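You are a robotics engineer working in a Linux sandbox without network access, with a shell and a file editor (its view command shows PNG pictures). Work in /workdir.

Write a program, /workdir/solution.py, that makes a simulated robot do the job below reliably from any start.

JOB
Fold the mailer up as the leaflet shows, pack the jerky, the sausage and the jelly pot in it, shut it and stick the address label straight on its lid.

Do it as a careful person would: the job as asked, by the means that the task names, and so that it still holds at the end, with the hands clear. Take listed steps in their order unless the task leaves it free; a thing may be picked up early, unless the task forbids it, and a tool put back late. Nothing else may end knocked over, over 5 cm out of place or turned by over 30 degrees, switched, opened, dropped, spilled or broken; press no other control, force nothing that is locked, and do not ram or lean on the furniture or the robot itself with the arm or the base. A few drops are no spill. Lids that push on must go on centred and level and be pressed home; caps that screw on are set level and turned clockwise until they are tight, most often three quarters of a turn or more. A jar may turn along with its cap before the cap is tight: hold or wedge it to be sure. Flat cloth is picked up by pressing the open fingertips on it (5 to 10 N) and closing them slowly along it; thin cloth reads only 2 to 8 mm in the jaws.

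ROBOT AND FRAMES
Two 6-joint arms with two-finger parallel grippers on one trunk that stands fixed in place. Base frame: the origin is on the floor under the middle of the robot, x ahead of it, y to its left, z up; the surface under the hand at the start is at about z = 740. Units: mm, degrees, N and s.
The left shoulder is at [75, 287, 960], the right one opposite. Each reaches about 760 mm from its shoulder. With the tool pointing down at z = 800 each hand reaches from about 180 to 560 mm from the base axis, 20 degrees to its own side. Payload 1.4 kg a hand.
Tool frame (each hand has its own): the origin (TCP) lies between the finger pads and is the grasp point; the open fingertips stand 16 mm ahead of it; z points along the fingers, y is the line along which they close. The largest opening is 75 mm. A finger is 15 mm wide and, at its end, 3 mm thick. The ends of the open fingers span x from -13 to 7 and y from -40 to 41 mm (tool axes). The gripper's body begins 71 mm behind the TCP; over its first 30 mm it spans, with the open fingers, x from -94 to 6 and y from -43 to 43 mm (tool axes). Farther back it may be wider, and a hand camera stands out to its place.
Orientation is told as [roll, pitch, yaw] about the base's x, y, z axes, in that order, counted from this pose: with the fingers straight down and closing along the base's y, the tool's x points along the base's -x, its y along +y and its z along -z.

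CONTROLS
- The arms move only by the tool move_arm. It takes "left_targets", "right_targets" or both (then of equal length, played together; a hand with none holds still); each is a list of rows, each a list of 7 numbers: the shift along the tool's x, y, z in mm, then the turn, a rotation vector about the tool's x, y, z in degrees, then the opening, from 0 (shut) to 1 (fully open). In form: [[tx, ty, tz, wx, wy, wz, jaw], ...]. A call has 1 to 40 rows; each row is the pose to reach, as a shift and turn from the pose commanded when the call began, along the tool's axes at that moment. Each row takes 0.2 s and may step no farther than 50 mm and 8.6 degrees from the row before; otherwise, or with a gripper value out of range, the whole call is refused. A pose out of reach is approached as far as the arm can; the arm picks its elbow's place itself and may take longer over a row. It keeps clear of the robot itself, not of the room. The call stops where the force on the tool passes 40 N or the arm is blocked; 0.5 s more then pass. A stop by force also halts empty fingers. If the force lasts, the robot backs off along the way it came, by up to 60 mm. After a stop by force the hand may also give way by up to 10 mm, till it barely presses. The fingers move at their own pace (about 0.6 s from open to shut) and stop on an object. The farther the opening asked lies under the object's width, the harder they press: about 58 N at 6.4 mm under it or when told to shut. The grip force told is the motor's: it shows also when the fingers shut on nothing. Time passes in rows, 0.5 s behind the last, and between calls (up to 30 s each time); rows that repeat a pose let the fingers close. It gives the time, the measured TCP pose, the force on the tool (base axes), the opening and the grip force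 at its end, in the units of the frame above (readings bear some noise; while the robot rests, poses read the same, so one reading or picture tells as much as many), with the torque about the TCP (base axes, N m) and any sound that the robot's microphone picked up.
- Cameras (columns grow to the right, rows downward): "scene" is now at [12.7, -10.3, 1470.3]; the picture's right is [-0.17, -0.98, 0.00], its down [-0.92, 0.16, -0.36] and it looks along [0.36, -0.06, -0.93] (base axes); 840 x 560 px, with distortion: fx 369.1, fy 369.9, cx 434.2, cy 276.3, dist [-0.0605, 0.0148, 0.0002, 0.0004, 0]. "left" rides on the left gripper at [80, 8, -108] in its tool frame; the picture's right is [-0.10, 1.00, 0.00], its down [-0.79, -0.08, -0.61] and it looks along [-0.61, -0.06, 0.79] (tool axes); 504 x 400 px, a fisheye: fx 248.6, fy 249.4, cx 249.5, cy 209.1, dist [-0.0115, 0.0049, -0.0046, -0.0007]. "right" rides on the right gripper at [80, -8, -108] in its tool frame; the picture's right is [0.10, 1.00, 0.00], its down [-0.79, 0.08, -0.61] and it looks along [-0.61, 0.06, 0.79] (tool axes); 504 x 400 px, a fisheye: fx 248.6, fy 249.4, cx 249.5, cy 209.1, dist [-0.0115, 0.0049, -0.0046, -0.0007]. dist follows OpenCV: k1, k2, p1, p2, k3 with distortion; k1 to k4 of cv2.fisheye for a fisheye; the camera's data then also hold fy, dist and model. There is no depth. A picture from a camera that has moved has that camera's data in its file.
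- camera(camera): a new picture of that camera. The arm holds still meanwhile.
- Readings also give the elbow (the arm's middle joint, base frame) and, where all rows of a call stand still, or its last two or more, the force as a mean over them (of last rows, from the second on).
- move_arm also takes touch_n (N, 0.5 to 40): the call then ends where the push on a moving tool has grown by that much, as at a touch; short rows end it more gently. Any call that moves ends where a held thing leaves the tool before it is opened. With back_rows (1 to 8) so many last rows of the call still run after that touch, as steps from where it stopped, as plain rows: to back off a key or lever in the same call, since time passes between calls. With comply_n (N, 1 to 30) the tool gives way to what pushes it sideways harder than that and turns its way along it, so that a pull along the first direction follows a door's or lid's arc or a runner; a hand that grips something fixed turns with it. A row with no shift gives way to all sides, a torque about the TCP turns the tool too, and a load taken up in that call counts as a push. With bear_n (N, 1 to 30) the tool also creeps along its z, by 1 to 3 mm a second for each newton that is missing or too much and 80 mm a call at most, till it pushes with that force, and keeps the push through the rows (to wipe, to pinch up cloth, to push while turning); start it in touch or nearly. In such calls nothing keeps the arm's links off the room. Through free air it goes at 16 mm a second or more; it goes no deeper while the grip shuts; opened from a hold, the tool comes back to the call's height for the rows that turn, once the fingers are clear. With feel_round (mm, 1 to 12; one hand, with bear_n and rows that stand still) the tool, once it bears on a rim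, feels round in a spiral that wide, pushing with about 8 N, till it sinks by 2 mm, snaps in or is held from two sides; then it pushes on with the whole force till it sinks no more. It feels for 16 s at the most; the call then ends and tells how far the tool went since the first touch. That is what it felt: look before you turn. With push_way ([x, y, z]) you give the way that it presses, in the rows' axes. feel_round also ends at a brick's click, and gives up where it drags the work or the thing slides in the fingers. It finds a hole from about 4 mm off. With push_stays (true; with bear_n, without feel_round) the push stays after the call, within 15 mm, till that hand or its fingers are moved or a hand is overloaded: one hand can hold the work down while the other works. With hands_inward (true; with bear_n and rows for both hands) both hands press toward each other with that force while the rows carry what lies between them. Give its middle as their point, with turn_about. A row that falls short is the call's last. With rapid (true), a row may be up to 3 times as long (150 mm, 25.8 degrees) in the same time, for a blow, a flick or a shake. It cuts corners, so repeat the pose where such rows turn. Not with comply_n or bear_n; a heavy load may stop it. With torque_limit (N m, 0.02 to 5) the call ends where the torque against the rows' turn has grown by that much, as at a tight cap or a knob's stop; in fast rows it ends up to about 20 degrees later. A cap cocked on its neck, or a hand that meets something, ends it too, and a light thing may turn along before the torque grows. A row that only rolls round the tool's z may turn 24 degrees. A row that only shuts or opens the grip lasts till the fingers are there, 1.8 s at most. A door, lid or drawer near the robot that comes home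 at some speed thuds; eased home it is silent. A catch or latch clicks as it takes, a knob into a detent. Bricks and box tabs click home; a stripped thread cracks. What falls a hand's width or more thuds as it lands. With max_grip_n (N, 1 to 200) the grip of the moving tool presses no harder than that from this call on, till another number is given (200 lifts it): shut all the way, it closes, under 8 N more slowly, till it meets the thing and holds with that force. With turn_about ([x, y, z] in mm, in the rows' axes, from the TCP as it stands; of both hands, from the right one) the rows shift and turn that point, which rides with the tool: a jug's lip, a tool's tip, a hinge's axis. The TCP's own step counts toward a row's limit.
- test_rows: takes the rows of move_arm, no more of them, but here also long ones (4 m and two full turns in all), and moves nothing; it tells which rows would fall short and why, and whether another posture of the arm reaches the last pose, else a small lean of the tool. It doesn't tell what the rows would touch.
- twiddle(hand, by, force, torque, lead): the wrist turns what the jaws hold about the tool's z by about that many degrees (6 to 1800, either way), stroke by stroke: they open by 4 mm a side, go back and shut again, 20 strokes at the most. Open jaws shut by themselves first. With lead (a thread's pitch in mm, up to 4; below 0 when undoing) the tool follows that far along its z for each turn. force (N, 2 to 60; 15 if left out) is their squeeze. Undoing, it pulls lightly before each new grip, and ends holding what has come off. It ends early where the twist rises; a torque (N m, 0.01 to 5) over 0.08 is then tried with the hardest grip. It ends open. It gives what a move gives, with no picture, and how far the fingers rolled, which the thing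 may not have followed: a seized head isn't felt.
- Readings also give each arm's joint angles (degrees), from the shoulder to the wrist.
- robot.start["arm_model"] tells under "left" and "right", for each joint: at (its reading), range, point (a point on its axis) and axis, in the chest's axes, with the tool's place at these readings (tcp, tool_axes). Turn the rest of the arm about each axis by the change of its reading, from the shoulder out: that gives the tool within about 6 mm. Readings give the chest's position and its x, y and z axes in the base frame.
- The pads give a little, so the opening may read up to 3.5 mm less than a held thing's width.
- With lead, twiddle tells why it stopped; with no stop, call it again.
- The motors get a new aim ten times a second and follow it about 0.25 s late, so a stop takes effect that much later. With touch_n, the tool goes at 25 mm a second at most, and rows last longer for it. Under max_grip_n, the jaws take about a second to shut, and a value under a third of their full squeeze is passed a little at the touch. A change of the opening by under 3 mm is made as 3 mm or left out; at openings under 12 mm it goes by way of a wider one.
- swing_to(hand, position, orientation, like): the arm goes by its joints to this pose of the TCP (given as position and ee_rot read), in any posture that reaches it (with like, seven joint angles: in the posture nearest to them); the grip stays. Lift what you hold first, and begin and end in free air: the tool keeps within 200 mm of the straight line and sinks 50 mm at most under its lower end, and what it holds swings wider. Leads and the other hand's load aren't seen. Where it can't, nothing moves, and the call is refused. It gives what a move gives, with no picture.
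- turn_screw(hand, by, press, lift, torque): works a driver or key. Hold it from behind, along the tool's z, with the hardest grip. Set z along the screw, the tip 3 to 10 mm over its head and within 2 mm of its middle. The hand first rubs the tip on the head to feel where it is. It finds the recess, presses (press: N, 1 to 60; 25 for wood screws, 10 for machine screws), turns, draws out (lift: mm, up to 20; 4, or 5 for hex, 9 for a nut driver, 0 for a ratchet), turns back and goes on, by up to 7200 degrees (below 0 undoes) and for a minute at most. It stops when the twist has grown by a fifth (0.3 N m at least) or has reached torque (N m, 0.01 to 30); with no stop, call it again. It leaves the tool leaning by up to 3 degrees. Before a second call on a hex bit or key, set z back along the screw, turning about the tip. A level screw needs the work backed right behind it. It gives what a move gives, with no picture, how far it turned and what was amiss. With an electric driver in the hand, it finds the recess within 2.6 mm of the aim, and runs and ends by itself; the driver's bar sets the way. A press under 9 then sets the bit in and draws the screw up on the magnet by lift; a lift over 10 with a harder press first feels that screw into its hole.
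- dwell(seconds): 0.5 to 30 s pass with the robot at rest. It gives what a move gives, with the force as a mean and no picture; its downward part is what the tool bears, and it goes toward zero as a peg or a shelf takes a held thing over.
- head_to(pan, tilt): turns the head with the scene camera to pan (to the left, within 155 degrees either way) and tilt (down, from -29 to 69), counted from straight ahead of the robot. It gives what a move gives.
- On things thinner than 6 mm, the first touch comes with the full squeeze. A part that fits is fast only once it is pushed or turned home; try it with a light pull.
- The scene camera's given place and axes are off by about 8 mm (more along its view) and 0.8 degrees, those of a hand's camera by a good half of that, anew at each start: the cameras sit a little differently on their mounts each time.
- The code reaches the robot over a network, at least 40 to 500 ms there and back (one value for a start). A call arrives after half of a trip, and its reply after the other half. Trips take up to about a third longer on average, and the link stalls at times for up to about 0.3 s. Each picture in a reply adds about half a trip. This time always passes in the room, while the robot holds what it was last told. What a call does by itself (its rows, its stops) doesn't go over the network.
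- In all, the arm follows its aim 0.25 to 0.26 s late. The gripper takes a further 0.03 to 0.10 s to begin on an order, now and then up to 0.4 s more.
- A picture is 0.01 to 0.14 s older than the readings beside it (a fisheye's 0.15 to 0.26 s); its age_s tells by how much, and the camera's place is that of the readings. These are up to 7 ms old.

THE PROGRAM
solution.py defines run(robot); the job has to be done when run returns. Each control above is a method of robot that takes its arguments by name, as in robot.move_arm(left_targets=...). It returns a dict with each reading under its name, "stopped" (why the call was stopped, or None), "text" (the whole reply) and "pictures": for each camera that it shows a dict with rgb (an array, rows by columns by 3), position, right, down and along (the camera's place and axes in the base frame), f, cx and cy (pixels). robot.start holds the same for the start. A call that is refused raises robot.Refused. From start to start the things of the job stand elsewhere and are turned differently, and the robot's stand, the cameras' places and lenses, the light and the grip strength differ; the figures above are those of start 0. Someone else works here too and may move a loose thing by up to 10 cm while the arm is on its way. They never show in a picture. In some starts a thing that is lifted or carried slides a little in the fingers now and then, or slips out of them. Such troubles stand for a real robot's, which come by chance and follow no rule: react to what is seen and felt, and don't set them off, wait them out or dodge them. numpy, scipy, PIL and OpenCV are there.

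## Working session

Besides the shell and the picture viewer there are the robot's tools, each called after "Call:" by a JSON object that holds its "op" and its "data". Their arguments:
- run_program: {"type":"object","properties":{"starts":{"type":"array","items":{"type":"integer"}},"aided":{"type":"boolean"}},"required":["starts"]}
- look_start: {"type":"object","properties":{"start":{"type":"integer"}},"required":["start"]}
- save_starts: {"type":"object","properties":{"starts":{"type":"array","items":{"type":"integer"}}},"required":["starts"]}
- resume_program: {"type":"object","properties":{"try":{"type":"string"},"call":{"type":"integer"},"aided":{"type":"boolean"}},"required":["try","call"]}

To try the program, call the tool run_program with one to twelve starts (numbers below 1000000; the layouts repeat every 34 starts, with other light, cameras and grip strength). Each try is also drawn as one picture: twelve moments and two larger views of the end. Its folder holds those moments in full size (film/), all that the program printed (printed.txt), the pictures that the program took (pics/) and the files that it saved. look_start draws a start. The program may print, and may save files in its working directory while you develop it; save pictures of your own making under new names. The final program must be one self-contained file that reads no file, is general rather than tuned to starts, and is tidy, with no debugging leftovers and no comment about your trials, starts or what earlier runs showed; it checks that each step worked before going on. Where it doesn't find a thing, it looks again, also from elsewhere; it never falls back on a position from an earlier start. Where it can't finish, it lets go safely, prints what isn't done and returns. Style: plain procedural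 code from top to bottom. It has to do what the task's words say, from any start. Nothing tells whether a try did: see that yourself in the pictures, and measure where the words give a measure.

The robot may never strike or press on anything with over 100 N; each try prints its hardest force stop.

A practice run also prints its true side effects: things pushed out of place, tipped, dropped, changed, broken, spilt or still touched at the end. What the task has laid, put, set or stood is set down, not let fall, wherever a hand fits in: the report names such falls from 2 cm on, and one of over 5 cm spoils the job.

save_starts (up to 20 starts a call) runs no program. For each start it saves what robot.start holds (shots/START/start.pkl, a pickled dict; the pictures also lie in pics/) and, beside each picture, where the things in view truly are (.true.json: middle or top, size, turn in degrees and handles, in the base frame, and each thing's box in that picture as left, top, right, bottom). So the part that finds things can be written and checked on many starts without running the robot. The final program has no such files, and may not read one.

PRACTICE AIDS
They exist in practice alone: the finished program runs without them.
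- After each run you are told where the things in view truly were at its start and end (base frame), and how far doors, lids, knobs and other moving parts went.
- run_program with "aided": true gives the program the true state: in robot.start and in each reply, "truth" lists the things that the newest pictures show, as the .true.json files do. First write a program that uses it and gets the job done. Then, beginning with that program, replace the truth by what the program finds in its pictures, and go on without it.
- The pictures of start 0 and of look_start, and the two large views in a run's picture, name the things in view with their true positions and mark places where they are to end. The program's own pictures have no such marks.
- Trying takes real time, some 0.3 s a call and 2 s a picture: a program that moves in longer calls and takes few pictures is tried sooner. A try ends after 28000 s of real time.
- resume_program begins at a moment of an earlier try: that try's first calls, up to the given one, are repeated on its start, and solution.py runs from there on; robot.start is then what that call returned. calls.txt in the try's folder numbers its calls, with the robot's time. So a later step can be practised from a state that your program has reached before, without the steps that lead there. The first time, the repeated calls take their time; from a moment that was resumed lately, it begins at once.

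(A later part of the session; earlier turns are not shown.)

```bash
cd /workdir; cat src/3_room.py
```

```text
# ---------------------------------------------------------------- finding and carrying the foods

GRIP_FORCE = 8
GRIP_HEIGHT = {'sausage': 9, 'jerky': 7, 'jelly pot': 14}  # of the fingertips over the thing's foot
GRIP_LEAN = {'sausage': 7, 'jerky': 0, 'jelly pot': 0}  # about the thing's length
MAP_CORNER, MAP_CELL, MAP_SHAPE = vec(0, -900), 4, (450, 250)


def locate(name, near=None):
    """Find a food or the label, near a place or anywhere on its side of the table, from several sides if need be."""
    hand = 'right' if name == 'label' else 'left'
    s, best = SIDE[hand], None
    region = ((450, s * 270), 380) if near is None else (near, 140)
    for spot, camera in product((None, (400, 330), (400, 130), (330, 480)), ('scene', hand)):
        if spot and camera == 'scene':
            travel(hand, tip(vec(spot[0], s * spot[1], 960), DOWN, OPEN))
        found = find_thing(take_picture(camera), name, *region)
        if found and found.place[0] < S.table.back and (not best or found.score > best.score):
            best = found
        if best and best.score > (.65 if name == 'label' else .5):
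            break
    if not best:
        raise Failure(f'the {name} was not found')
    S.things[name] = best
    return best


def locate_nearby(name):
    """Find a food with the left hand's camera near where it was, or else anywhere."""
    found = find_thing(take_picture('left'), name, S.things[name].place, 130)
    if not found or found.score < .5:
        park('left')
        return locate(name)
    S.things[name] = found
    return found


def rectangle(place, turn, length, width):
    corners = vec([1, 1, 0], [-1, 1, 0], [-1, -1, 0], [1, -1, 0]) * (length / 2, width / 2, 0)
    return place + corners @ rot(Z, turn).T


def footprint(name):
    return rectangle(S.things[name].place, S.things[name].turn, *THINGS[name].size[:2])


def label_way(label):
    """The direction from the label's free end, which faces the robot, into the feeder."""
    way = rot(Z, label.turn) @ X
    return way * np.sign(way[0])


def feeder_outline():
    label = S.things['label']
    return closed_line(rectangle(label.place + 42 * label_way(label), label.turn, 120, 120), 10)


def room_from(polygons):
    """A function that tells how far points on the table lie from the nearest of these polygons."""
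    taken = draw(MAP_SHAPE, [(polygon[:, :2] - MAP_CORNER) / MAP_CELL for polygon in polygons])
    distance = cv2.distanceTransform(1 - taken, cv2.DIST_L2, 5).clip(0, 100) * MAP_CELL
    return lambda points: sample(distance, (points[..., :2] - MAP_CORNER) / MAP_CELL)


def room_from_others(name):
    return room_from([footprint(other) for other in FOODS if other != name and other not in S.packed])


def holding_pose(name, place, R, lift=0):
    return tip(place + Z * (GRIP_HEIGHT[name] + lift), R)


def holding_ease(name, place, R, room, lifts=(0, 45, 90)):
    """The ease of coming down on a place with these tool axes; `room` is that from the other foods."""
    balls = holding_pose(name, place, R)[0] + HAND_BALLS[:, :3] @ R.T
    clear = np.maximum(room(balls), balls[:, 2] - TABLE_Z - 38) - HAND_BALLS[:, 3]
    return min(clear.min(), *(ease('left', holding_pose(name, place, R, lift)) for lift in lifts)) - S.wariness[name]


def closing_across(turn, tilt, leaning=0):
    """Tool axes that close across the direction `turn`."""
    way = rot(Z, turn) @ X
    return rot(-way, leaning) @ tilted(-way, tilt, way)


def grasps(name, tilts=(0, 10, 20), thing=None, least=4):
    """Tool axes with which the left hand can take a food where it lies, or as `thing` would lie; the best first."""
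    thing, room, options = thing or S.things[name], room_from_others(name), []
    fingers = rectangle(-6.5 * X, 0, 27, THINGS[name].size[1] + 28)
    for turn in range(0, 360, 20) if name == 'jelly pot' else (thing.turn, thing.turn + 180):
        finger_room = room(thing.place + fingers @ rot(Z, turn).T).min()
        for tilt in tilts:
            R = closing_across(turn, tilt, GRIP_LEAN[name])
            spare = holding_ease(name, thing.place, R, room)
            if spare > least:
                options.append((abs(tilt) - min(20, spare) - 4 * min(12, finger_room), R))
    return [R for _, R in sorted(options, key=lambda option: option[0])]


def grip_food():
    jaws('left', 0, GRIP_FORCE)
    dwell(.7)


def drag_nearer(name):
    """Take a food that no proper grasp reaches by one end, askew if need be, and drag it along the table."""
    thing, room, (length, width, _) = S.things[name], room_from_others(name), THINGS[name].size
    shift, options = 80 * unit(vec(430, 340, TABLE_Z) - thing.place), []
    for along, flip, skew, tilt in product((1, -1), (0, 180), range(-20, 21, 10), range(-30, 51, 10)):
        end, R = thing.place + rot(Z, thing.turn) @ X * along * .6 * (length - width), closing_across(thing.turn + flip + skew, tilt)
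        spare = min(holding_ease(name, end + share * shift, R, room, (0, 45)) for share in (0, .5, 1))
        options.append((10 * min(4, spare) - abs(skew) - abs(tilt) / 3, end, R))
    _, end, R = max(options, key=lambda option: option[0])
    travel('left', (*holding_pose(name, end, R, 45)[:2], OPEN), 100)
    move('left', holding_pose(name, end, R, 2), step=10)
    grip_food()
    move('left', holding_pose(name, end + shift, R, 2), step=10)
    jaws('left', OPEN)
    lift_off('left', height=70)
    thing.place = thing.place + shift


def pick(name, plan):
    """Take a food with the left hand. plan() gives the tool axes to use and what else goes with them."""
    width = THINGS[name].size[1]
    for _ in range(5):
        choice = plan()
        if not choice:
            return None
        R, place, turn = choice[0], S.things[name].place, S.things[name].turn
        travel('left', (*holding_pose(name, place, R, 60)[:2], min(OPEN, width + 22)), 100)
        seen = locate_nearby(name)
        turned = 0 if name == 'jelly pot' else wrap(2 * (seen.turn - turn)) / 2
        if np.linalg.norm(seen.place - place) > 15 or abs(turned) > 8:
            continue
        R = rot(Z, turned) @ R
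        over, down = (holding_pose(name, seen.place, R, lift) for lift in (40, 0))
        travel('left', (*over[:2], min(OPEN, width + 22)), 0 if np.linalg.norm(where('left') - place) < 100 else 100)
        trail = (where('left') - over[0] - R @ TIP) * (1, 1, 0)
        if move('left', (down[0] - .7 * trail, R, None), step=12):
            S.wariness[name] += 6  # something was in the way: the next grasp has to have more room
        if where('left')[2] < TABLE_Z + GRIP_HEIGHT[name] + 7:
            grip_food()
            if abs(jaw_gap('left') - width) < 9:
                move('left', holding_pose(name, seen.place, R, 48), step=15)
                if holds(name):
                    return rot(Z, -turned) @ R, *choice[1:]
            jaws('left', min(OPEN, width + 22))
        move('left', holding_pose(name, seen.place, R, 90))
        locate_nearby(name)
    raise Failure(f'the {name} could not be picked up')


def holds(name):
    return abs(jaw_gap('left') - THINGS[name].size[1]) < 12


def lies_in(name, keep_out):
    return keep_out(closed_line(footprint(name), 10)).min() < 4


def free_spot(name, keep_out):
    """A grasp for a food and the handiest place outside `keep_out` where that grasp can set it."""
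    thing, others = S.things[name], room_from_others(name)
    outline = closed_line(footprint(name), 15) - thing.place
    places = vec(450, 450, TABLE_Z) + square(260, 13).reshape(-1, 3)
    options = []
    for turn in [0] if name == 'jelly pot' else np.arange(0, 180, 15):
        points = places[:, None] + outline @ rot(Z, turn).T
        on_table = (points[..., 0].min(1) > S.table.front + 8) & (points[..., 1].max(1) < S.table.left - 12) & \
                   (points[..., 0].max(1) < S.table.back - 15)
        room = np.minimum(keep_out(points).min(1) - 12, others(points).min(1) - 30)
        cost = np.abs(np.hypot(*(places - shoulder('left'))[:, :2].T) - 350).clip(110) - 3 * room.clip(0, 12) + \
            .15 * np.linalg.norm(places - thing.place, axis=1)
        options += [(cost[i], places[i], turn) for i in np.flatnonzero(on_table & (room > 0))]
    ways, spare = [R for tilt in (0, 10, 20, -10, 30, -20, 40, -30, 50) for R in grasps(name, [tilt])[:2]], None
    for _, place, turn in sorted(options, key=lambda option: option[0])[:100]:
        spins = sorted(range(-150, 151, 30), key=abs) if name == 'jelly pot' else (turn, turn + 180)
        choice = next(((R, place, spin) for R, spin in product(ways, spins)
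                       if holding_ease(name, place, rot(Z, spin) @ R, others) > 4), None)
        if choice and grasps(name, thing=SimpleNamespace(place=place, turn=thing.turn + turn), least=10):
            return choice
        spare = spare or choice
    return spare if lies_in(name, keep_out) else None


def set_aside(name, keep_out):
    """Move a food to a free place within easy reach."""
    choice = pick(name, lambda: free_spot(name, keep_out))
    if choice:
        R, place, spin = choice
        R = rot(Z, spin) @ R
        travel('left', holding_pose(name, place, R, 48))
        if holds(name):
            move('left', holding_pose(name, place, R, 12), holding_pose(name, place, R), step=10)
        jaws('left', min(OPEN, THINGS[name].size[1] + 20))
        move('left', holding_pose(name, place, R, 90))
        S.things[name].place = place
    else:
        drag_nearer(name)
    locate_nearby(name)


# ---------------------------------------------------------------- making room and laying out the blank

BLANK_MIDDLE = vec(0, 45, 0)
BLANK_RADIUS = 280
CREEP = .35
DRAG_POINTS = [(x, y) for x in (-65, 65) for y in (-96, 0, 96, 165, 220, 280)] + [(x, 0) for x in (-210, -135, 135, 210)]


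def choose_spots():
    """Where the floor is to lie for the walls, for the right side and for the rest: clear of the feeder."""
    x = max(385, S.table.front + 80)
    dx, y = (feeder_outline() - (x, 0, 0))[:, :2].T

    def clear_of_disc(radius):
        return np.max(y + np.sqrt((radius ** 2 - dx ** 2).clip(0)), where=np.abs(dx) < radius, initial=-999)

    def clear_of_strip(near, far, width):
        return np.max(y + width, where=(dx > near) & (dx < far), initial=-30)

    walls = max(clear_of_strip(-70, 150, 271), clear_of_disc(BLANK_RADIUS + 12) - BLANK_MIDDLE[1], clear_of_disc(265))
    right = max(walls, clear_of_strip(-70, 150, 387), clear_of_strip(-180, 300, 345))
    S.spots = {'walls': (x, walls, 0), 'right': (x, right, -90), 'rest': (x, clear_of_strip(-200, 200, 250), -90)}


def blank_route():
    """Poses of the blank's middle from where it lies to its place for the walls: first shifted, then turned."""
    x, y, yaw = S.spots['walls']
    start, goal = box_point(*BLANK_MIDDLE), vec(x, y, TABLE_Z) + BLANK_MIDDLE
    corner = vec(start[0], goal[1], TABLE_Z) if goal[1] > start[1] else vec(goal[0], start[1], TABLE_Z)
    corner = (start + goal) / 4 + corner / 2
    turn = wrap(yaw - S.box['yaw'])
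    route = [(middle, S.box['yaw']) for a, b in ((start, corner), (corner, goal))
             for middle in np.linspace(a, b, int(np.linalg.norm(b - a) / 20) + 1, endpoint=False)]
    return route + [(goal, S.box['yaw'] + part) for part in np.linspace(0, turn, int(abs(turn) / 6) + 2)]


def work_area():
    """Room from all that the card and the hands will sweep on the table."""
    boxes = []
    for middle, yaw in blank_route():
        x, y, _ = middle - rot(Z, yaw) @ BLANK_MIDDLE
        boxes.append({**S.box, 'x': x, 'y': y, 'yaw': yaw})
    for x, y, yaw in np.linspace(S.spots['walls'], S.spots['right'], 13):
        boxes.append({**S.box, 'x': x, 'y': y, 'yaw': yaw, 'back': 90, 'front': 90})
    x, y, _ = S.spots['walls']
    rest = S.spots['rest'][1]
    hands = [rectangle(vec(x + ahead, start + width / 2, 0), 0, depth, width)
             for ahead, depth, start, width in ((42, 150, y, 450), (35, 150, rest, 380), (170, 660, rest, 310))]
    return room_from(hands + [rim for box in boxes for rim in np.split(card_points(box)[0], RIM_ENDS)])


def make_room():
    """Move the foods that lie where the mailer is to be folded."""
    locate('label')
    choose_spots()
    for name in FOODS:
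        locate(name)
    keep_out = work_area()
    for _ in range(10):
        in_the_way = [name for name in FOODS if lies_in(name, keep_out)]
        if not in_the_way:
            return
        set_aside(next((name for name in in_the_way if free_spot(name, keep_out)), in_the_way[0]), keep_out)
    raise Failure('the foods could not be moved out of the way')


def drag_poses(points, route, card):
    """Both hands' poses with their fingertips on two points of the blank, as far as they can follow its route.

    The fingertips creep on the card, so they go farther than it is meant to; they must not leave it.
    """
    poses, last, (first_middle, first_yaw) = [], None, route[0]
    for middle, yaw in route:
        spots = middle + CREEP * (middle - first_middle) + \
            (np.c_[points, (3, 3)] - BLANK_MIDDLE) @ rot(Z, yaw + CREEP * (yaw - first_yaw)).T
        crept, apart = first_middle + (spots - middle) @ rot(Z, yaw - first_yaw), spots[0] - spots[1]
        if apart[1] < 120 or np.linalg.norm(apart) < 185 or spots[:, 0].min() < S.table.front + 20 or \
                card(crept[:, None, None] + square(15, 15)).max() > 4:
            break
        pair = {}
        for hand, spot, way in zip(SIDE, spots, unit(spots - last + 1e-6) if poses else np.zeros((2, 3))):
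            p, R, _ = tip(spot, tilted(-SIDE[hand] * unit(apart), 20, rot(Z, -35 * SIDE[hand]) @ (shoulder(hand) - spot)))
            if min(ease(hand, (p + lift * Z, R)) for lift in (0, 70)) < 10:
                return poses
            pair[hand] = SimpleNamespace(p=p, R=R, pressed=lean(hand, (p, R, 0), 5 * way - 10 * Z))
            if ease(hand, pair[hand].pressed) < 0:
                return poses
        poses, last = poses + [pair], spots
    return poses


def drag_blank():
    """Press both hands on the blank and take it as far along its route as they can."""
    route, card = blank_route(), room_from(np.split(card_points(S.box)[0], RIM_ENDS))
    pairs = sorted(product(DRAG_POINTS, repeat=2), key=lambda pair: -np.hypot(*np.subtract(*pair)))
    poses = max((drag_poses(pair, route, card) for pair in pairs), key=len)
    if len(poses) < 2:
        raise Failure('the blank lies out of reach')
    move_hands({hand: [(first.p + 70 * Z, first.R, 0)] for hand, first in poses[0].items()}, step=40)
    move_hands({hand: [(poses[0][hand].p + 10 * Z, None, 0), poses[0][hand].pressed] for hand in SIDE}, step=15)
    move_hands({hand: [pair[hand].pressed for pair in poses[1:]] for hand in SIDE}, step=15)
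    lift_off('left', 'right', height=70)
    middle, yaw = route[len(poses) - 1]
    S.box['x'], S.box['y'], _ = middle - rot(Z, yaw) @ BLANK_MIDDLE
    S.box['yaw'] = wrap(yaw)


def is_at(spot, slack):
    x, y, yaw = S.spots[spot]
    return np.hypot(S.box['x'] - x, S.box['y'] - y) < slack and abs(wrap(S.box['yaw'] - yaw)) < 5


def lay_out_blank():
    """Bring the blank in front of the robot, its lid to the left."""
    park('left', 'right')
    for _ in range(14):
        look('left', 'right')
        if is_at('walls', 15):
            return park('left', 'right')
        drag_blank()
    raise Failure('the blank could not be laid out')
```

```bash
cd /workdir; cat src/4_fold.py src/5_pack.py
```

```text
# ---------------------------------------------------------------- lifting flat panels

def hold_down(hand, point, R, bias):
    """Press the floor on the table with shut fingertips."""
    travel(hand, tip(point + 110 * Z, R, 0))
    touch = tip(point + 4 * Z, R)
    move(hand, tip(point + 25 * Z, R), step=25)
    move(hand, touch, lean(hand, touch, -4 * Z), step=8)
    spot = vec(*point[:2], where(hand)[2])
    if spot[2] > TABLE_Z + 12:
        raise Failure(f'the {hand} hand did not get down to the floor of the mailer')
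    for force in (19, 15, 12):
        if not move(hand, lean(hand, tip(spot, R), bias - force * Z), step=6):
            break


def toward_robot(way):
    across = np.cross(Z, way)
    return across if across[0] < 0 else -across


def lifter(hand, edge, way, radius):
    """What a hand needs to swing a panel up: its free edge, the way to its hinge and how far that is."""
    camera_side = toward_robot(way)
    return SimpleNamespace(hand=hand, edge=edge, way=way, radius=radius, camera_side=camera_side, ground=0, shift=0,
                           face=3 * np.sign(frame(-Z, camera_side)[:, 1] @ way))


def at_edge(lift, ahead, height, push=0, up=0, tilt=-8, back=0):
    """Shut fingertips, flat side first, `ahead` of where the edge lay; `back` leans the hand toward the robot."""
    R = rot(np.cross(Z, lift.camera_side), back) @ tilted(lift.way, tilt, lift.camera_side)
    pose = tip(lift.edge + ahead * lift.way + (lift.ground + height) * Z, R, 0, y=lift.face)
    return lean(lift.hand, pose, push * lift.way + up * Z)


def on_arc(lift, angle, reach, force=0, push=0, tilt=45, back=0, under=2):
    """Fingertips on the panel's underside, `reach` from its hinge; `push` is a force toward the hinge."""
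    c, s = cos_sin(angle)
    return at_edge(lift, lift.shift + lift.radius - reach * c - under * s, reach * s + under * (.75 - c),
                   push * c + force * s, force * c - push * s, tilt, back)


def got_to(lift):
    offset = where(lift.hand, vec(0, lift.face, TIP[2])) - lift.edge
    return offset @ lift.way, offset[2] - lift.ground


def creep_to_edge(lift, aim):
    """The fingertips would stick on the table, so they float just over it until the edge stops them."""
    height = 1.5
    move(lift.hand, at_edge(lift, aim - 4, height + 3), at_edge(lift, aim, height), step=6)
    for _ in range(14):
        ahead, over = got_to(lift)
        if aim - ahead > 12 or ahead > 9:
            break
        height += np.clip(1 - over, -1, 1)
        aim += 3.5 * (abs(1 - over) < .7 or aim - ahead > 6)
        move(lift.hand, at_edge(lift, ahead, height, .17 * (aim - ahead)))
    ahead = got_to(lift)[0]
    move(lift.hand, *[at_edge(lift, ahead, 0, 1.5, -2.5)] * 2, at_edge(lift, ahead, 0, 2.8, -1), step=4)
    lift.shift = np.clip(got_to(lift)[0], -8, 8)


def hook(lift, first_lift, crease):
    """Get the fingertips under the free edge of a flat panel and lift it by 20 degrees.

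    The edge is first raised by friction and let go, which leaves a gap under it for the second
    go. `crease` is the force that bends it.
    """
    hand = lift.hand
    travel(hand, at_edge(lift, -18, 90))
    move(hand, at_edge(lift, -18, 15), step=25)
    move(hand, at_edge(lift, -16, 3), at_edge(lift, -16, 0, 0, -3), step=8)
    lift.ground += np.clip(got_to(lift)[1], -5, 5)
    move(hand, at_edge(lift, -16, 5))
    creep_to_edge(lift, -12)
    move(hand, *(at_edge(lift, lift.shift, first_lift + more, 2.8, 2.2) for more in (-1, 0)), step=3)
    move(hand, at_edge(lift, lift.shift - 12, first_lift + 2), step=10)
    creep_to_edge(lift, lift.shift - 10)
    firm, yielding = max(2.8, crease), 10 if crease > 3 else 20
    arc = [on_arc(lift, angle, lift.radius, 1 + crease * min(1, angle / yielding), 2.8 if angle < 5 else firm, tilt, under=0)
           for angle, tilt in ((1, 0), (2, 10), (3, 20), (4, 30), (6, 40), (8, 45), (12, 45), (16, 45), (20, 45))]
    move(hand, *arc[:6], step=5)
    move(hand, *arc[6:], step=8)


# ---------------------------------------------------------------- front and back wall

def overbend(lift, start, end, tilt):
    """Hold a wall bent far over, its ears giving way against the sides, so that it springs back to upright."""
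    angles = *np.arange(start, 140, 8), 143, *range(146, end, 2)
    follow(lift.hand, [on_arc(lift, angle, 56, tilt=tilt) for angle in angles], 24)
    for _ in range(6):
        follow(lift.hand, [on_arc(lift, end, 56, tilt=tilt)], 26)
        dwell(3)
    move(lift.hand, on_arc(lift, 130, 56, 4, tilt=tilt), on_arc(lift, 105, 56, 2, tilt=tilt),
         on_arc(lift, 75, 56, tilt=tilt), on_arc(lift, 25, 56, tilt=55), step=15)


def look_at_walls(**expected):
    """Look with both hands aside. Bending a wall far over also bends its ears and the lid back."""
    ranges = {'front': (0, 110), 'back': (0, 110), 'lid': (-70, 50)}
    ranges.update({f'{side} {wall} ear': (-50, 130) for side in SIDE for wall in ('front', 'back')})
    park('left', 'right')
    look('left', 'right', **{name: (expected.get(name, S.box[name]), *limits) for name, limits in ranges.items()
                             if name in ('front', 'back') or S.box[PANELS[name][0]] > 30})


def fold_front_wall():
    for _ in range(6):
        way = box_way(0, 1, 0)
        lift = lifter('right', box_point(25, -131, 0), way, 69)
        hold_down('left', box_point(25, 25, 0), tilted(-way, 30, toward_robot(way)), -2.5 * way)
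        if S.box['front'] < 25:
            hook(lift, 4, 4.5)
            move('right', on_arc(lift, 30, 66, 4, 3), on_arc(lift, 45, 58, 4, 1),
                 *(on_arc(lift, angle, 55, 4.5) for angle in (60, 75, 85)), step=8)
            look('right', front=(75, 0, 110))
        else:
            travel('right', on_arc(lift, 45, 160))
            move('right', on_arc(lift, 8, 95), on_arc(lift, 12, 60), on_arc(lift, S.box['front'] - 10, 56), step=15)
        if S.box['front'] >= 25:
            overbend(lift, S.box['front'] + 10, 151, 45)
            S.box['front'] = 85
        move('right', on_arc(lift, 20, 110), on_arc(lift, 45, 160), step=25)
        lift_off('left')
        look_at_walls()
        if S.box['front'] > 72:
            return
    raise Failure('the front wall could not be folded up')


def fold_back_wall():
    """The lid is lifted by its flap; the fingertips then slide down it to the back wall."""
    for _ in range(6):
        way = box_way(0, -1, 0)
        lift = lifter('left', box_point(0, 313, 0), way, 251)
        hold_down('right', box_point(0, -24, 0), tilted(-way, 10, toward_robot(way)), -2.5 * way)
        if S.box['back'] + S.box['lid'] < 30:
            hook(lift, 35, 1.3)
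            move('left', on_arc(lift, 22, 240, 1.5, 1, 60), on_arc(lift, 24, 212, 1.5, 1, 70), on_arc(lift, 28, 172, 2, 1, 70),
                 on_arc(lift, 40, 160, 2, 0, 68), on_arc(lift, 55, 150, 2, 0, 66), on_arc(lift, 70, 140, 2, 0, 65), step=15)
            move('left', on_arc(lift, 68, 100, 2, 0, 65), on_arc(lift, 66, 56, 3, 1, 65), on_arc(lift, 85, 56, 5, 0, 60), step=12)
            look('left', back=(80, 0, 110), lid=(0, -40, 40))
        else:
            travel('left', on_arc(lift, 20, 290, tilt=55))
            move('left', on_arc(lift, 14, 255, tilt=62), on_arc(lift, 18, 130, tilt=65), on_arc(lift, 25, 56, tilt=58), step=20)
        if S.box['back'] >= 25:
            overbend(lift, S.box['back'] + 5, 156, 52)
            S.box.update(back=80, lid=-30)
        move('left', on_arc(lift, 20, 130, tilt=65), on_arc(lift, 20, 255, tilt=62), step=20)
        lift_off('right')
        look_at_walls()
        if S.box['back'] > 68:
            return
    raise Failure('the back wall could not be folded up')


def carrying_poses(hand, heading, goal):
    """Poses that pinch the front wall and slide the mailer toward `goal`, as far as the hand reaches."""
    start = vec(S.box['x'], S.box['y'], S.box['yaw'])
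    change = vec(*(goal[:2] - start[:2]), wrap(goal[2] - start[2]))
    along = 35 * np.sign(box_way(1, 0, 0) @ vec(-.5, SIDE[hand], 0)) * (abs(change[2]) > 25)
    poses = []
    for x, y, yaw in np.linspace(start, start + change, 13):
        p, R, _ = tip(vec(x, y, TABLE_Z) + rot(Z, yaw) @ vec(along, -63, 38), frame(-Z, rot(Z, yaw + heading) @ X))
        if min(ease(hand, (p + height * Z, R)) for height in (0, 70)) < 5:
            break
        poses.append(((p, R, None), {'x': x, 'y': y, 'yaw': yaw}))
    return hand, poses


def carry_to(spot, slack=12):
    """Slide the mailer to a spot by its front wall, in as many bites as it takes."""
    for _ in range(6):
        if is_at(spot, slack):
            return
        hands = ('right', 'left') if S.box['yaw'] < -50 else ('right',)
        hand, route = max((carrying_poses(hand, heading, vec(*S.spots[spot])) for hand in hands for heading in (0, 180)),
                          key=lambda option: len(option[1]))
        if len(route) < 2:
            break
        (p, R, _), away = route[0][0], box_way(0, -7, 0)
        travel(hand, (p + away + 70 * Z, R, 60))
        move(hand, (p + away + 12 * Z, R, None), (p, R, None), step=20)
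        jaws(hand, 0, 30)
        move(hand, *(pose for pose, _ in route[1:]), step=15)
        jaws(hand, 45)
        lift_off(hand, height=70)
        S.box.update(route[-1][1])
        look_at_walls()
    raise Failure('the mailer could not be brought into place')


# ---------------------------------------------------------------- the sides

EAR_ANGLES = (-35, 0, 45, 90, 150)
# At these angles of an ear: the bearing of the wrist from the fingertips, the tilt, the camera's bearing,
# and how far from the hinge and how high the fingertips touch.
EAR_HAND = {'front': ((-58, -58, -42, -22, -10), (20, 39, 45, 52, 55), (-15, -35, -55, -70, -80), [43] * 5, [13] * 5),
            'back': ((12, 11, 4, -25, -40), (53, 53, 55, 56, 61), (-80, -77, -80, -110, -128),
                     (40, 39, 40, 39, 36), (13, 13, 13, 13, 25))}


def hold_floor(side):
    s = -SIDE[side]
    R = rot(box_way(1, 0, 0), 23) @ tilted(box_way(s, 0, 0), 8, box_way(0, -1, 0))
    hold_down(OTHER[side], box_point(-45 * s, -14, 0), R, box_way(s, 0, 0))


def release_floor(side):
    """The holding hand leans outward as it rises, for the other one is near by now."""
    hand, outward = OTHER[side], box_way(SIDE[side], 0, 0)
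    R = rot(np.cross(Z, outward), 14) @ true_pose(hand, read_joints(hand), S.errors[hand])[1]
    move(hand, tip(where(hand) + 15 * outward + 110 * Z, R), step=20)


def on_ear(side, wall, angle, off=(0, 0, 0)):
    """Fingertips low down on an ear's outer face; `off` shifts them outward, away from the floor and up."""
    s, e = -SIDE[side], 1 if wall == 'back' else -1
    (c, n), (ce, ne) = cos_sin(S.box[wall]), cos_sin(angle)
    up, inward = vec(0, e * c, n), vec(0, -e * n, c)
    bearing, tilt, camera, reach, height = (np.interp(angle, EAR_ANGLES, values) for values in EAR_HAND[wall])
    outward, camera_side = (box_way(*(rot(Z, turn) @ X * (s, 1, 1))) for turn in (bearing - off[0] / 4, camera))
    point = vec(97.5 * s, 61.5 * e, 1.5) + height * up + reach * (ce * s * X + ne * inward) + vec(s, e, 1) * off
    return against(box_point(*point), box_way(*(ce * inward - ne * s * X)), tilted(-outward, tilt, camera_side))


def fold_ear(side, wall):
    """Push an ear round until it nearly lies against its wall; it springs back to square."""
    start = np.clip(S.box[f'{side} {wall} ear'] - 22, -55, 60)
    off = (55, 8, 4) if wall == 'back' and start < 40 else (0, 0, 0)
    travel(side, on_ear(side, wall, start, np.add(off, (0, 0, 100))))
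    move(side, on_ear(side, wall, start, off), on_ear(side, wall, start), step=20)
    follow(side, [on_ear(side, wall, angle) for angle in (*np.arange(start + 15, 145, 15), 152, 152)], 4)
    dwell(8)
    move(side, *(on_ear(side, wall, angle) for angle in (130, 100, 75, 55)), step=15)
    move(side, on_ear(side, wall, 55, (45, 0, 10)), on_ear(side, wall, 55, (55, 0, 100)), step=25)


def behind_wing(side, back, lid, off=0, x=105):
    """Fingertips `off` behind the lid's wing, with back wall and lid at these angles."""
    s = -SIDE[side]
    (c, n), (cl, nl) = cos_sin(back), cos_sin(back + lid)
    point, normal = box_point(x * s, 61.5 + 69 * c + 80 * cl, 1.5 + 69 * n + 80 * nl), box_way(0, -nl, cl)
    return against(point - off * normal, normal, tilted(unit(box_way(-s, .15, 0)), 66, box_way(0, -1, 0)))


def right_back_wall(side):
    """Push the lid forward until the back ear stands on the floor, and on, so that it weighs less on the wall."""
    start = S.box['back'], S.box['lid']
    p, R, _ = behind_wing(side, *start, 30, 180)
    travel(side, (p + 40 * Z, R, 0))
    move(side, (p, R, 0), behind_wing(side, *start, 30), step=20)
    follow(side, [behind_wing(side, *angles) for angles in (*np.linspace(start, (92, 12), 7), (92, 12))], 3)
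    dwell(10)
    move(side, behind_wing(side, 85, -10), behind_wing(side, 85, -10, 20), behind_wing(side, 85, -10, 20, 185), step=12)
    move(side, behind_wing(side, 85, -10, -80, 195))
    S.box.update(back=85, lid=-10)


def right_front_wall(side):
    s = -SIDE[side]
    R = rot(box_way(1, 0, 0), 10) @ tilted(box_way(-s, 0, 0), 20, box_way(-s, -.7, 0))

    def at(y, z, force=0):
        return lean(side, tip(box_point(80 * s, y, z), R, 0), box_way(0, force, 0))

    travel(side, at(-105, 110))
    move(side, at(-105, 45), at(-80, 45), at(-64, 45, 1.5), step=15)
    move(side, at(-95, 50), at(-95, 110), step=20)
    S.box['front'] = 85


def raise_side(side):
    """Stand the side's outer and inner wall up as one; the fingertips stay behind the inner wall."""
    s = -SIDE[side]
    for _ in range(5):
        lift = lifter(side, box_point(246 * s, -8, 0), box_way(-s, 0, 0), 145)
        hook(lift, 20, 1.8)
        move(side, *(on_arc(lift, angle, reach, force, push, tilt, np.interp(angle, (20, 75), (0, 25))) for angle, reach, force, push, tilt in (
            (30, 138, 1.5, 1, 50), (45, 125, 1.5, 0, 50), (60, 118, 1.5, 0, 45), (75, 118, 2, 0, 45), (88, 118, 2, 0, 45))), step=12)
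        look(side, **{side + '_outer': (75, 0, 100), side + '_top': (8, 0, 40), side + '_inner': (8, 0, 40)})
        if S.box[side + ' outer'] > 40:
            p, R, _ = on_arc(lift, 90, 122)
            return in_box(p + R @ TIP)[0] * s - 105.8
    raise Failure(f'the {side} side could not be lifted')


def rolling(side, shift, angle, tilt, force, gap):
    """The inner of the open fingers on the inner wall, which has come over by this angle in all."""
    s, (c, n) = -SIDE[side], cos_sin(angle)
    inward = box_way(-s, 0, 0)
    R = rot(box_way(1, 0, 0), np.interp(angle, (150, 225), (25, 35))) @ tilted(inward, tilt, box_way(0, -1, 0))
    finger = np.sign(R[:, 1] @ inward) * gap / 2
    x = np.interp(angle, (90, 180, 270), (100.9, 98.5, 94)) + 50 * c + np.interp(angle, (90, 180, 270), (4, 2, 1.5)) * n
    z = np.interp(angle, (180, 270), (74, 70)) + 50 * n - 2 * c
    point = box_point(s * (shift + x), np.interp(angle, (150, 225), (-8, 22)), z)
    return lean(side, tip(point, R, gap, y=finger), force * (inward * n + Z * c), vec(0, finger, TIP[2]))


def roll_over(side, shift):
    """Bend the inner wall over the ears with one finger, while the other keeps the outer wall up."""
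    move(side, *(rolling(side, shift, 90, 45, 2.5, gap) for gap in range(0, 76, 15)), step=10)
    move(side, *(rolling(side, shift, *stage) for stage in (
        (105, 42, 4, 75), (120, 36, 4, 75), (135, 28, 4, 75), (150, 18, 4, 75), (165, 8, 4, 75), (185, 0, 4, 72))), step=10)


def roll_down(side, shift):
    move(side, *(rolling(side, shift, angle, 0, force, gap) for angle, force, gap in (
        (200, 3, 62), (212, 3, 52), (225, 2, 44), (240, 1, 34), (250, 1, 30))), step=6)
    release_floor(side)


def regain_side(side):
    """Get the jaws back astride a side that has sprung open."""
    s = -SIDE[side]

    def at(x, z, tilt, gap, force=0):
        R = rot(box_way(1, 0, 0), 25) @ tilted(box_way(-s, 0, 0), tilt, box_way(0, -1, 0))
        finger = np.sign(R[:, 1] @ box_way(s, 0, 0)) * gap / 2
        return lean(side, tip(box_point(s * x, 0, z), R, gap, y=finger), box_way(-s * force, 0, 0))

    travel(side, at(185, 110, 45, OPEN))
    move(side, at(185, 35, 45, OPEN), at(140, 35, 45, OPEN, 1), at(104, 45, 45, OPEN, 3), at(104, 55, 20, 62, 3), step=12)


def astride(side, shift, height, gap, down=0, pitch=45):
    """Both fingers down along the double wall; at the full pitch the crook of the hand lies on its top."""
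    point = box_point(-SIDE[side] * (shift + 97.5), pitch - 10, height)
    pose = tip(point, rot(box_way(1, 0, 0), pitch) @ frame(-Z, box_way(0, -1, 0)), gap)
    return lean(side, pose, -down * Z, vec(8, 0, -65))


def lock_side(side, shift):
    """Squeeze the walls together and press the tabs into their slots."""
    for height in (12, 16):  # the top must be free to rise while the tabs sweep over the floor
        move(side, astride(side, shift, height, 30, pitch=35), step=5)
        jaws(side, 0)
        if jaw_gap(side) < 15:
            break
    jaws(side, 14)
    move(side, astride(side, shift, 18, 14, 3), step=5)
    for _ in range(5):
        jaws(side, 0, 40)
        jaws(side, 0, 6)  # a harder grip would keep the walls from sliding on the ears
        move(side, astride(side, shift, 18, 0, 20), step=4)
        jaws(side, 20)
        move(side, astride(side, shift, 22, 14, 2), step=8)
        if S.clicks >= 2:
            break
    gap = 35 if S.clicks else OPEN  # a side that springs open in narrow jaws would rise with them
    move(side, astride(side, shift, 25, gap), step=8)
    move(side, astride(side, shift, 115, gap), step=15)


def wall_ranges():
    return {'front': (S.box['front'], 50, 100), 'back': (S.box['back'], 50, 100), 'lid': (S.box['lid'], -70, 50)}


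def right_walls(side):
    """The ears of a wall that leans outward stand too high for a side to roll over them."""
    if 'back' not in S.fixed:
        right_back_wall(side)
        right_front_wall(side)
        look(side, **wall_ranges())


def fold_ears(side):
    carry_to('right' if side == 'right' else 'rest')
    hold_floor(side)
    ears = {wall: f'{side} {wall} ear' for wall in ('front', 'back')}
    for enough in (78, 78, 72, 50):
        undone = [wall for wall, ear in ears.items() if S.box[ear] < enough]
        if not undone:
            return right_walls(side)
        for wall in undone:
            fold_ear(side, wall)
        view = look(side, **dict.fromkeys(ears.values(), (85, -50, 110)), **wall_ranges())[0]
        for ear in ears.values():
            if S.box[ear] > 25:  # an ear that is seen edge-on is easily taken for its shadow
                S.box[ear] = max(S.box[ear], ear_angle(view, ear))
    raise Failure(f'the {side} ears could not be folded in')


def roll_down_again(side):
    """Right the walls, and bring the jaws astride a side that is not locked, whether it stands or has sprung open."""
    standing = S.box[side + ' outer'] > 75
    sprung = {side + ' outer': (50, 20, 95), side + ' top': (40, 10, 100), side + ' inner': (70, 30, 120)}
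    look('left', 'right', **wall_ranges(), **{} if standing else sprung)
    hold_floor(side)
    right_walls(side)
    if standing:
        release_floor(side)
        travel(side, astride(side, 0, 115, 50, pitch=35))
        move(side, astride(side, 0, 20, 50, pitch=35), step=15)
    else:
        regain_side(side)
        roll_down(side, 0)


def fold_side(side):
    """Roll a side over its ears until its tabs are heard to click in and it is seen to stand."""
    shift = raise_side(side)
    roll_over(side, shift)
    for again in range(4):
        S.clicks = 0
        if again:
            roll_down_again(side)
        else:
            roll_down(side, shift)
        lock_side(side, 0 if again else shift)
        park('left', 'right')
        locked = {side + ' ' + part: 90 for part in ('outer', 'top', 'inner', 'front ear', 'back ear')}
        S.box.update(locked, front=88, back=88)
        look('left', 'right', lid=(S.box['lid'], -70, 50), **{side + '_outer': (90, 20, 95)})
        if S.clicks and S.box[side + ' outer'] > 75:
            S.fixed.update(locked, front=88, back=88)
            return S.box.update(S.fixed)
    raise Failure(f'the {side} side could not be locked')


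# ---------------------------------------------------------------- packing

# The fingertips' place in the mailer, and how much more the hand leans to its front to keep off the lid.
# Let go from less than 18 degrees, the sausage settles on its flat foot again instead of rolling on.
PACKING = {'sausage': ((-8, 38, 15), 12), 'jerky': ((0, -10, 11), 0), 'jelly pot': ((0, -10, 38), 0)}


def put_in(name, R):
    """Set the food in the left hand down in the mailer; tells whether it was still held then."""
    place, leaning = box_point(*PACKING[name][0]), rot(box_way(1, 0, 0), PACKING[name][1])
    closing = R[:, 1] @ rot(Z, S.box['yaw'])
    R = rot(Z, 90 - np.degrees(np.arctan2(closing[1], closing[0]))) @ R
    upward, before = np.cross(box_way(1, 0, 0), leaning @ R[:, 1]), box_way(0, -9, 0)

    def at(lift, off=0):
        return tip(place + off + lift * upward, leaning @ R)

    way_in = [tip(box_point(-190, -60, 130), R), tip(box_point(0, -50, 130), R), at(80, before + 20 * Z)]
    travel('left', way_in[0])
    if not holds(name):
        return False
    move('left', *way_in[1:], at(45, before))
    off = .7 * (place + before + 45 * upward - where('left')) * (1, 1, 0)
    move('left', at(12, off + before), step=10)
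    move('left', at(3, off), at(0, off), step=6)
    held = holds(name)
    jaws('left', THINGS[name].size[1] + 9)
    move('left', at(55), step=15)
    move('left', *way_in[::-1])
    return held


def lies_in_mailer(name, held):
    """A food that was held until it was set down may be hidden by the walls; any other one has to be seen."""
    found = find_thing(look('left')[0], name, (450, 150), 450)
    if found and found.score > .5 and found.place[0] < S.table.back:
        S.things[name] = found
    elif held:
        return True
    else:
        locate(name)
    x, y, _ = in_box(S.things[name].place)
    return abs(x) < 92 and abs(y) < 60


def pack(name):
    if not S.packed:
        carry_to('rest', 25)
    for _ in range(6):
        choice = pick(name, lambda: grasps(name)[:1])
        if not choice:
            set_aside(name, room_from([rectangle(box_point(0, 0, 0), S.box['yaw'], 440, 500)]))
            continue
        held = put_in(name, choice[0])
        jaws('left', OPEN)
        park('left')
        if lies_in_mailer(name, held):
            return S.packed.append(name)
    raise Failure(f'the {name} could not be packed')
```

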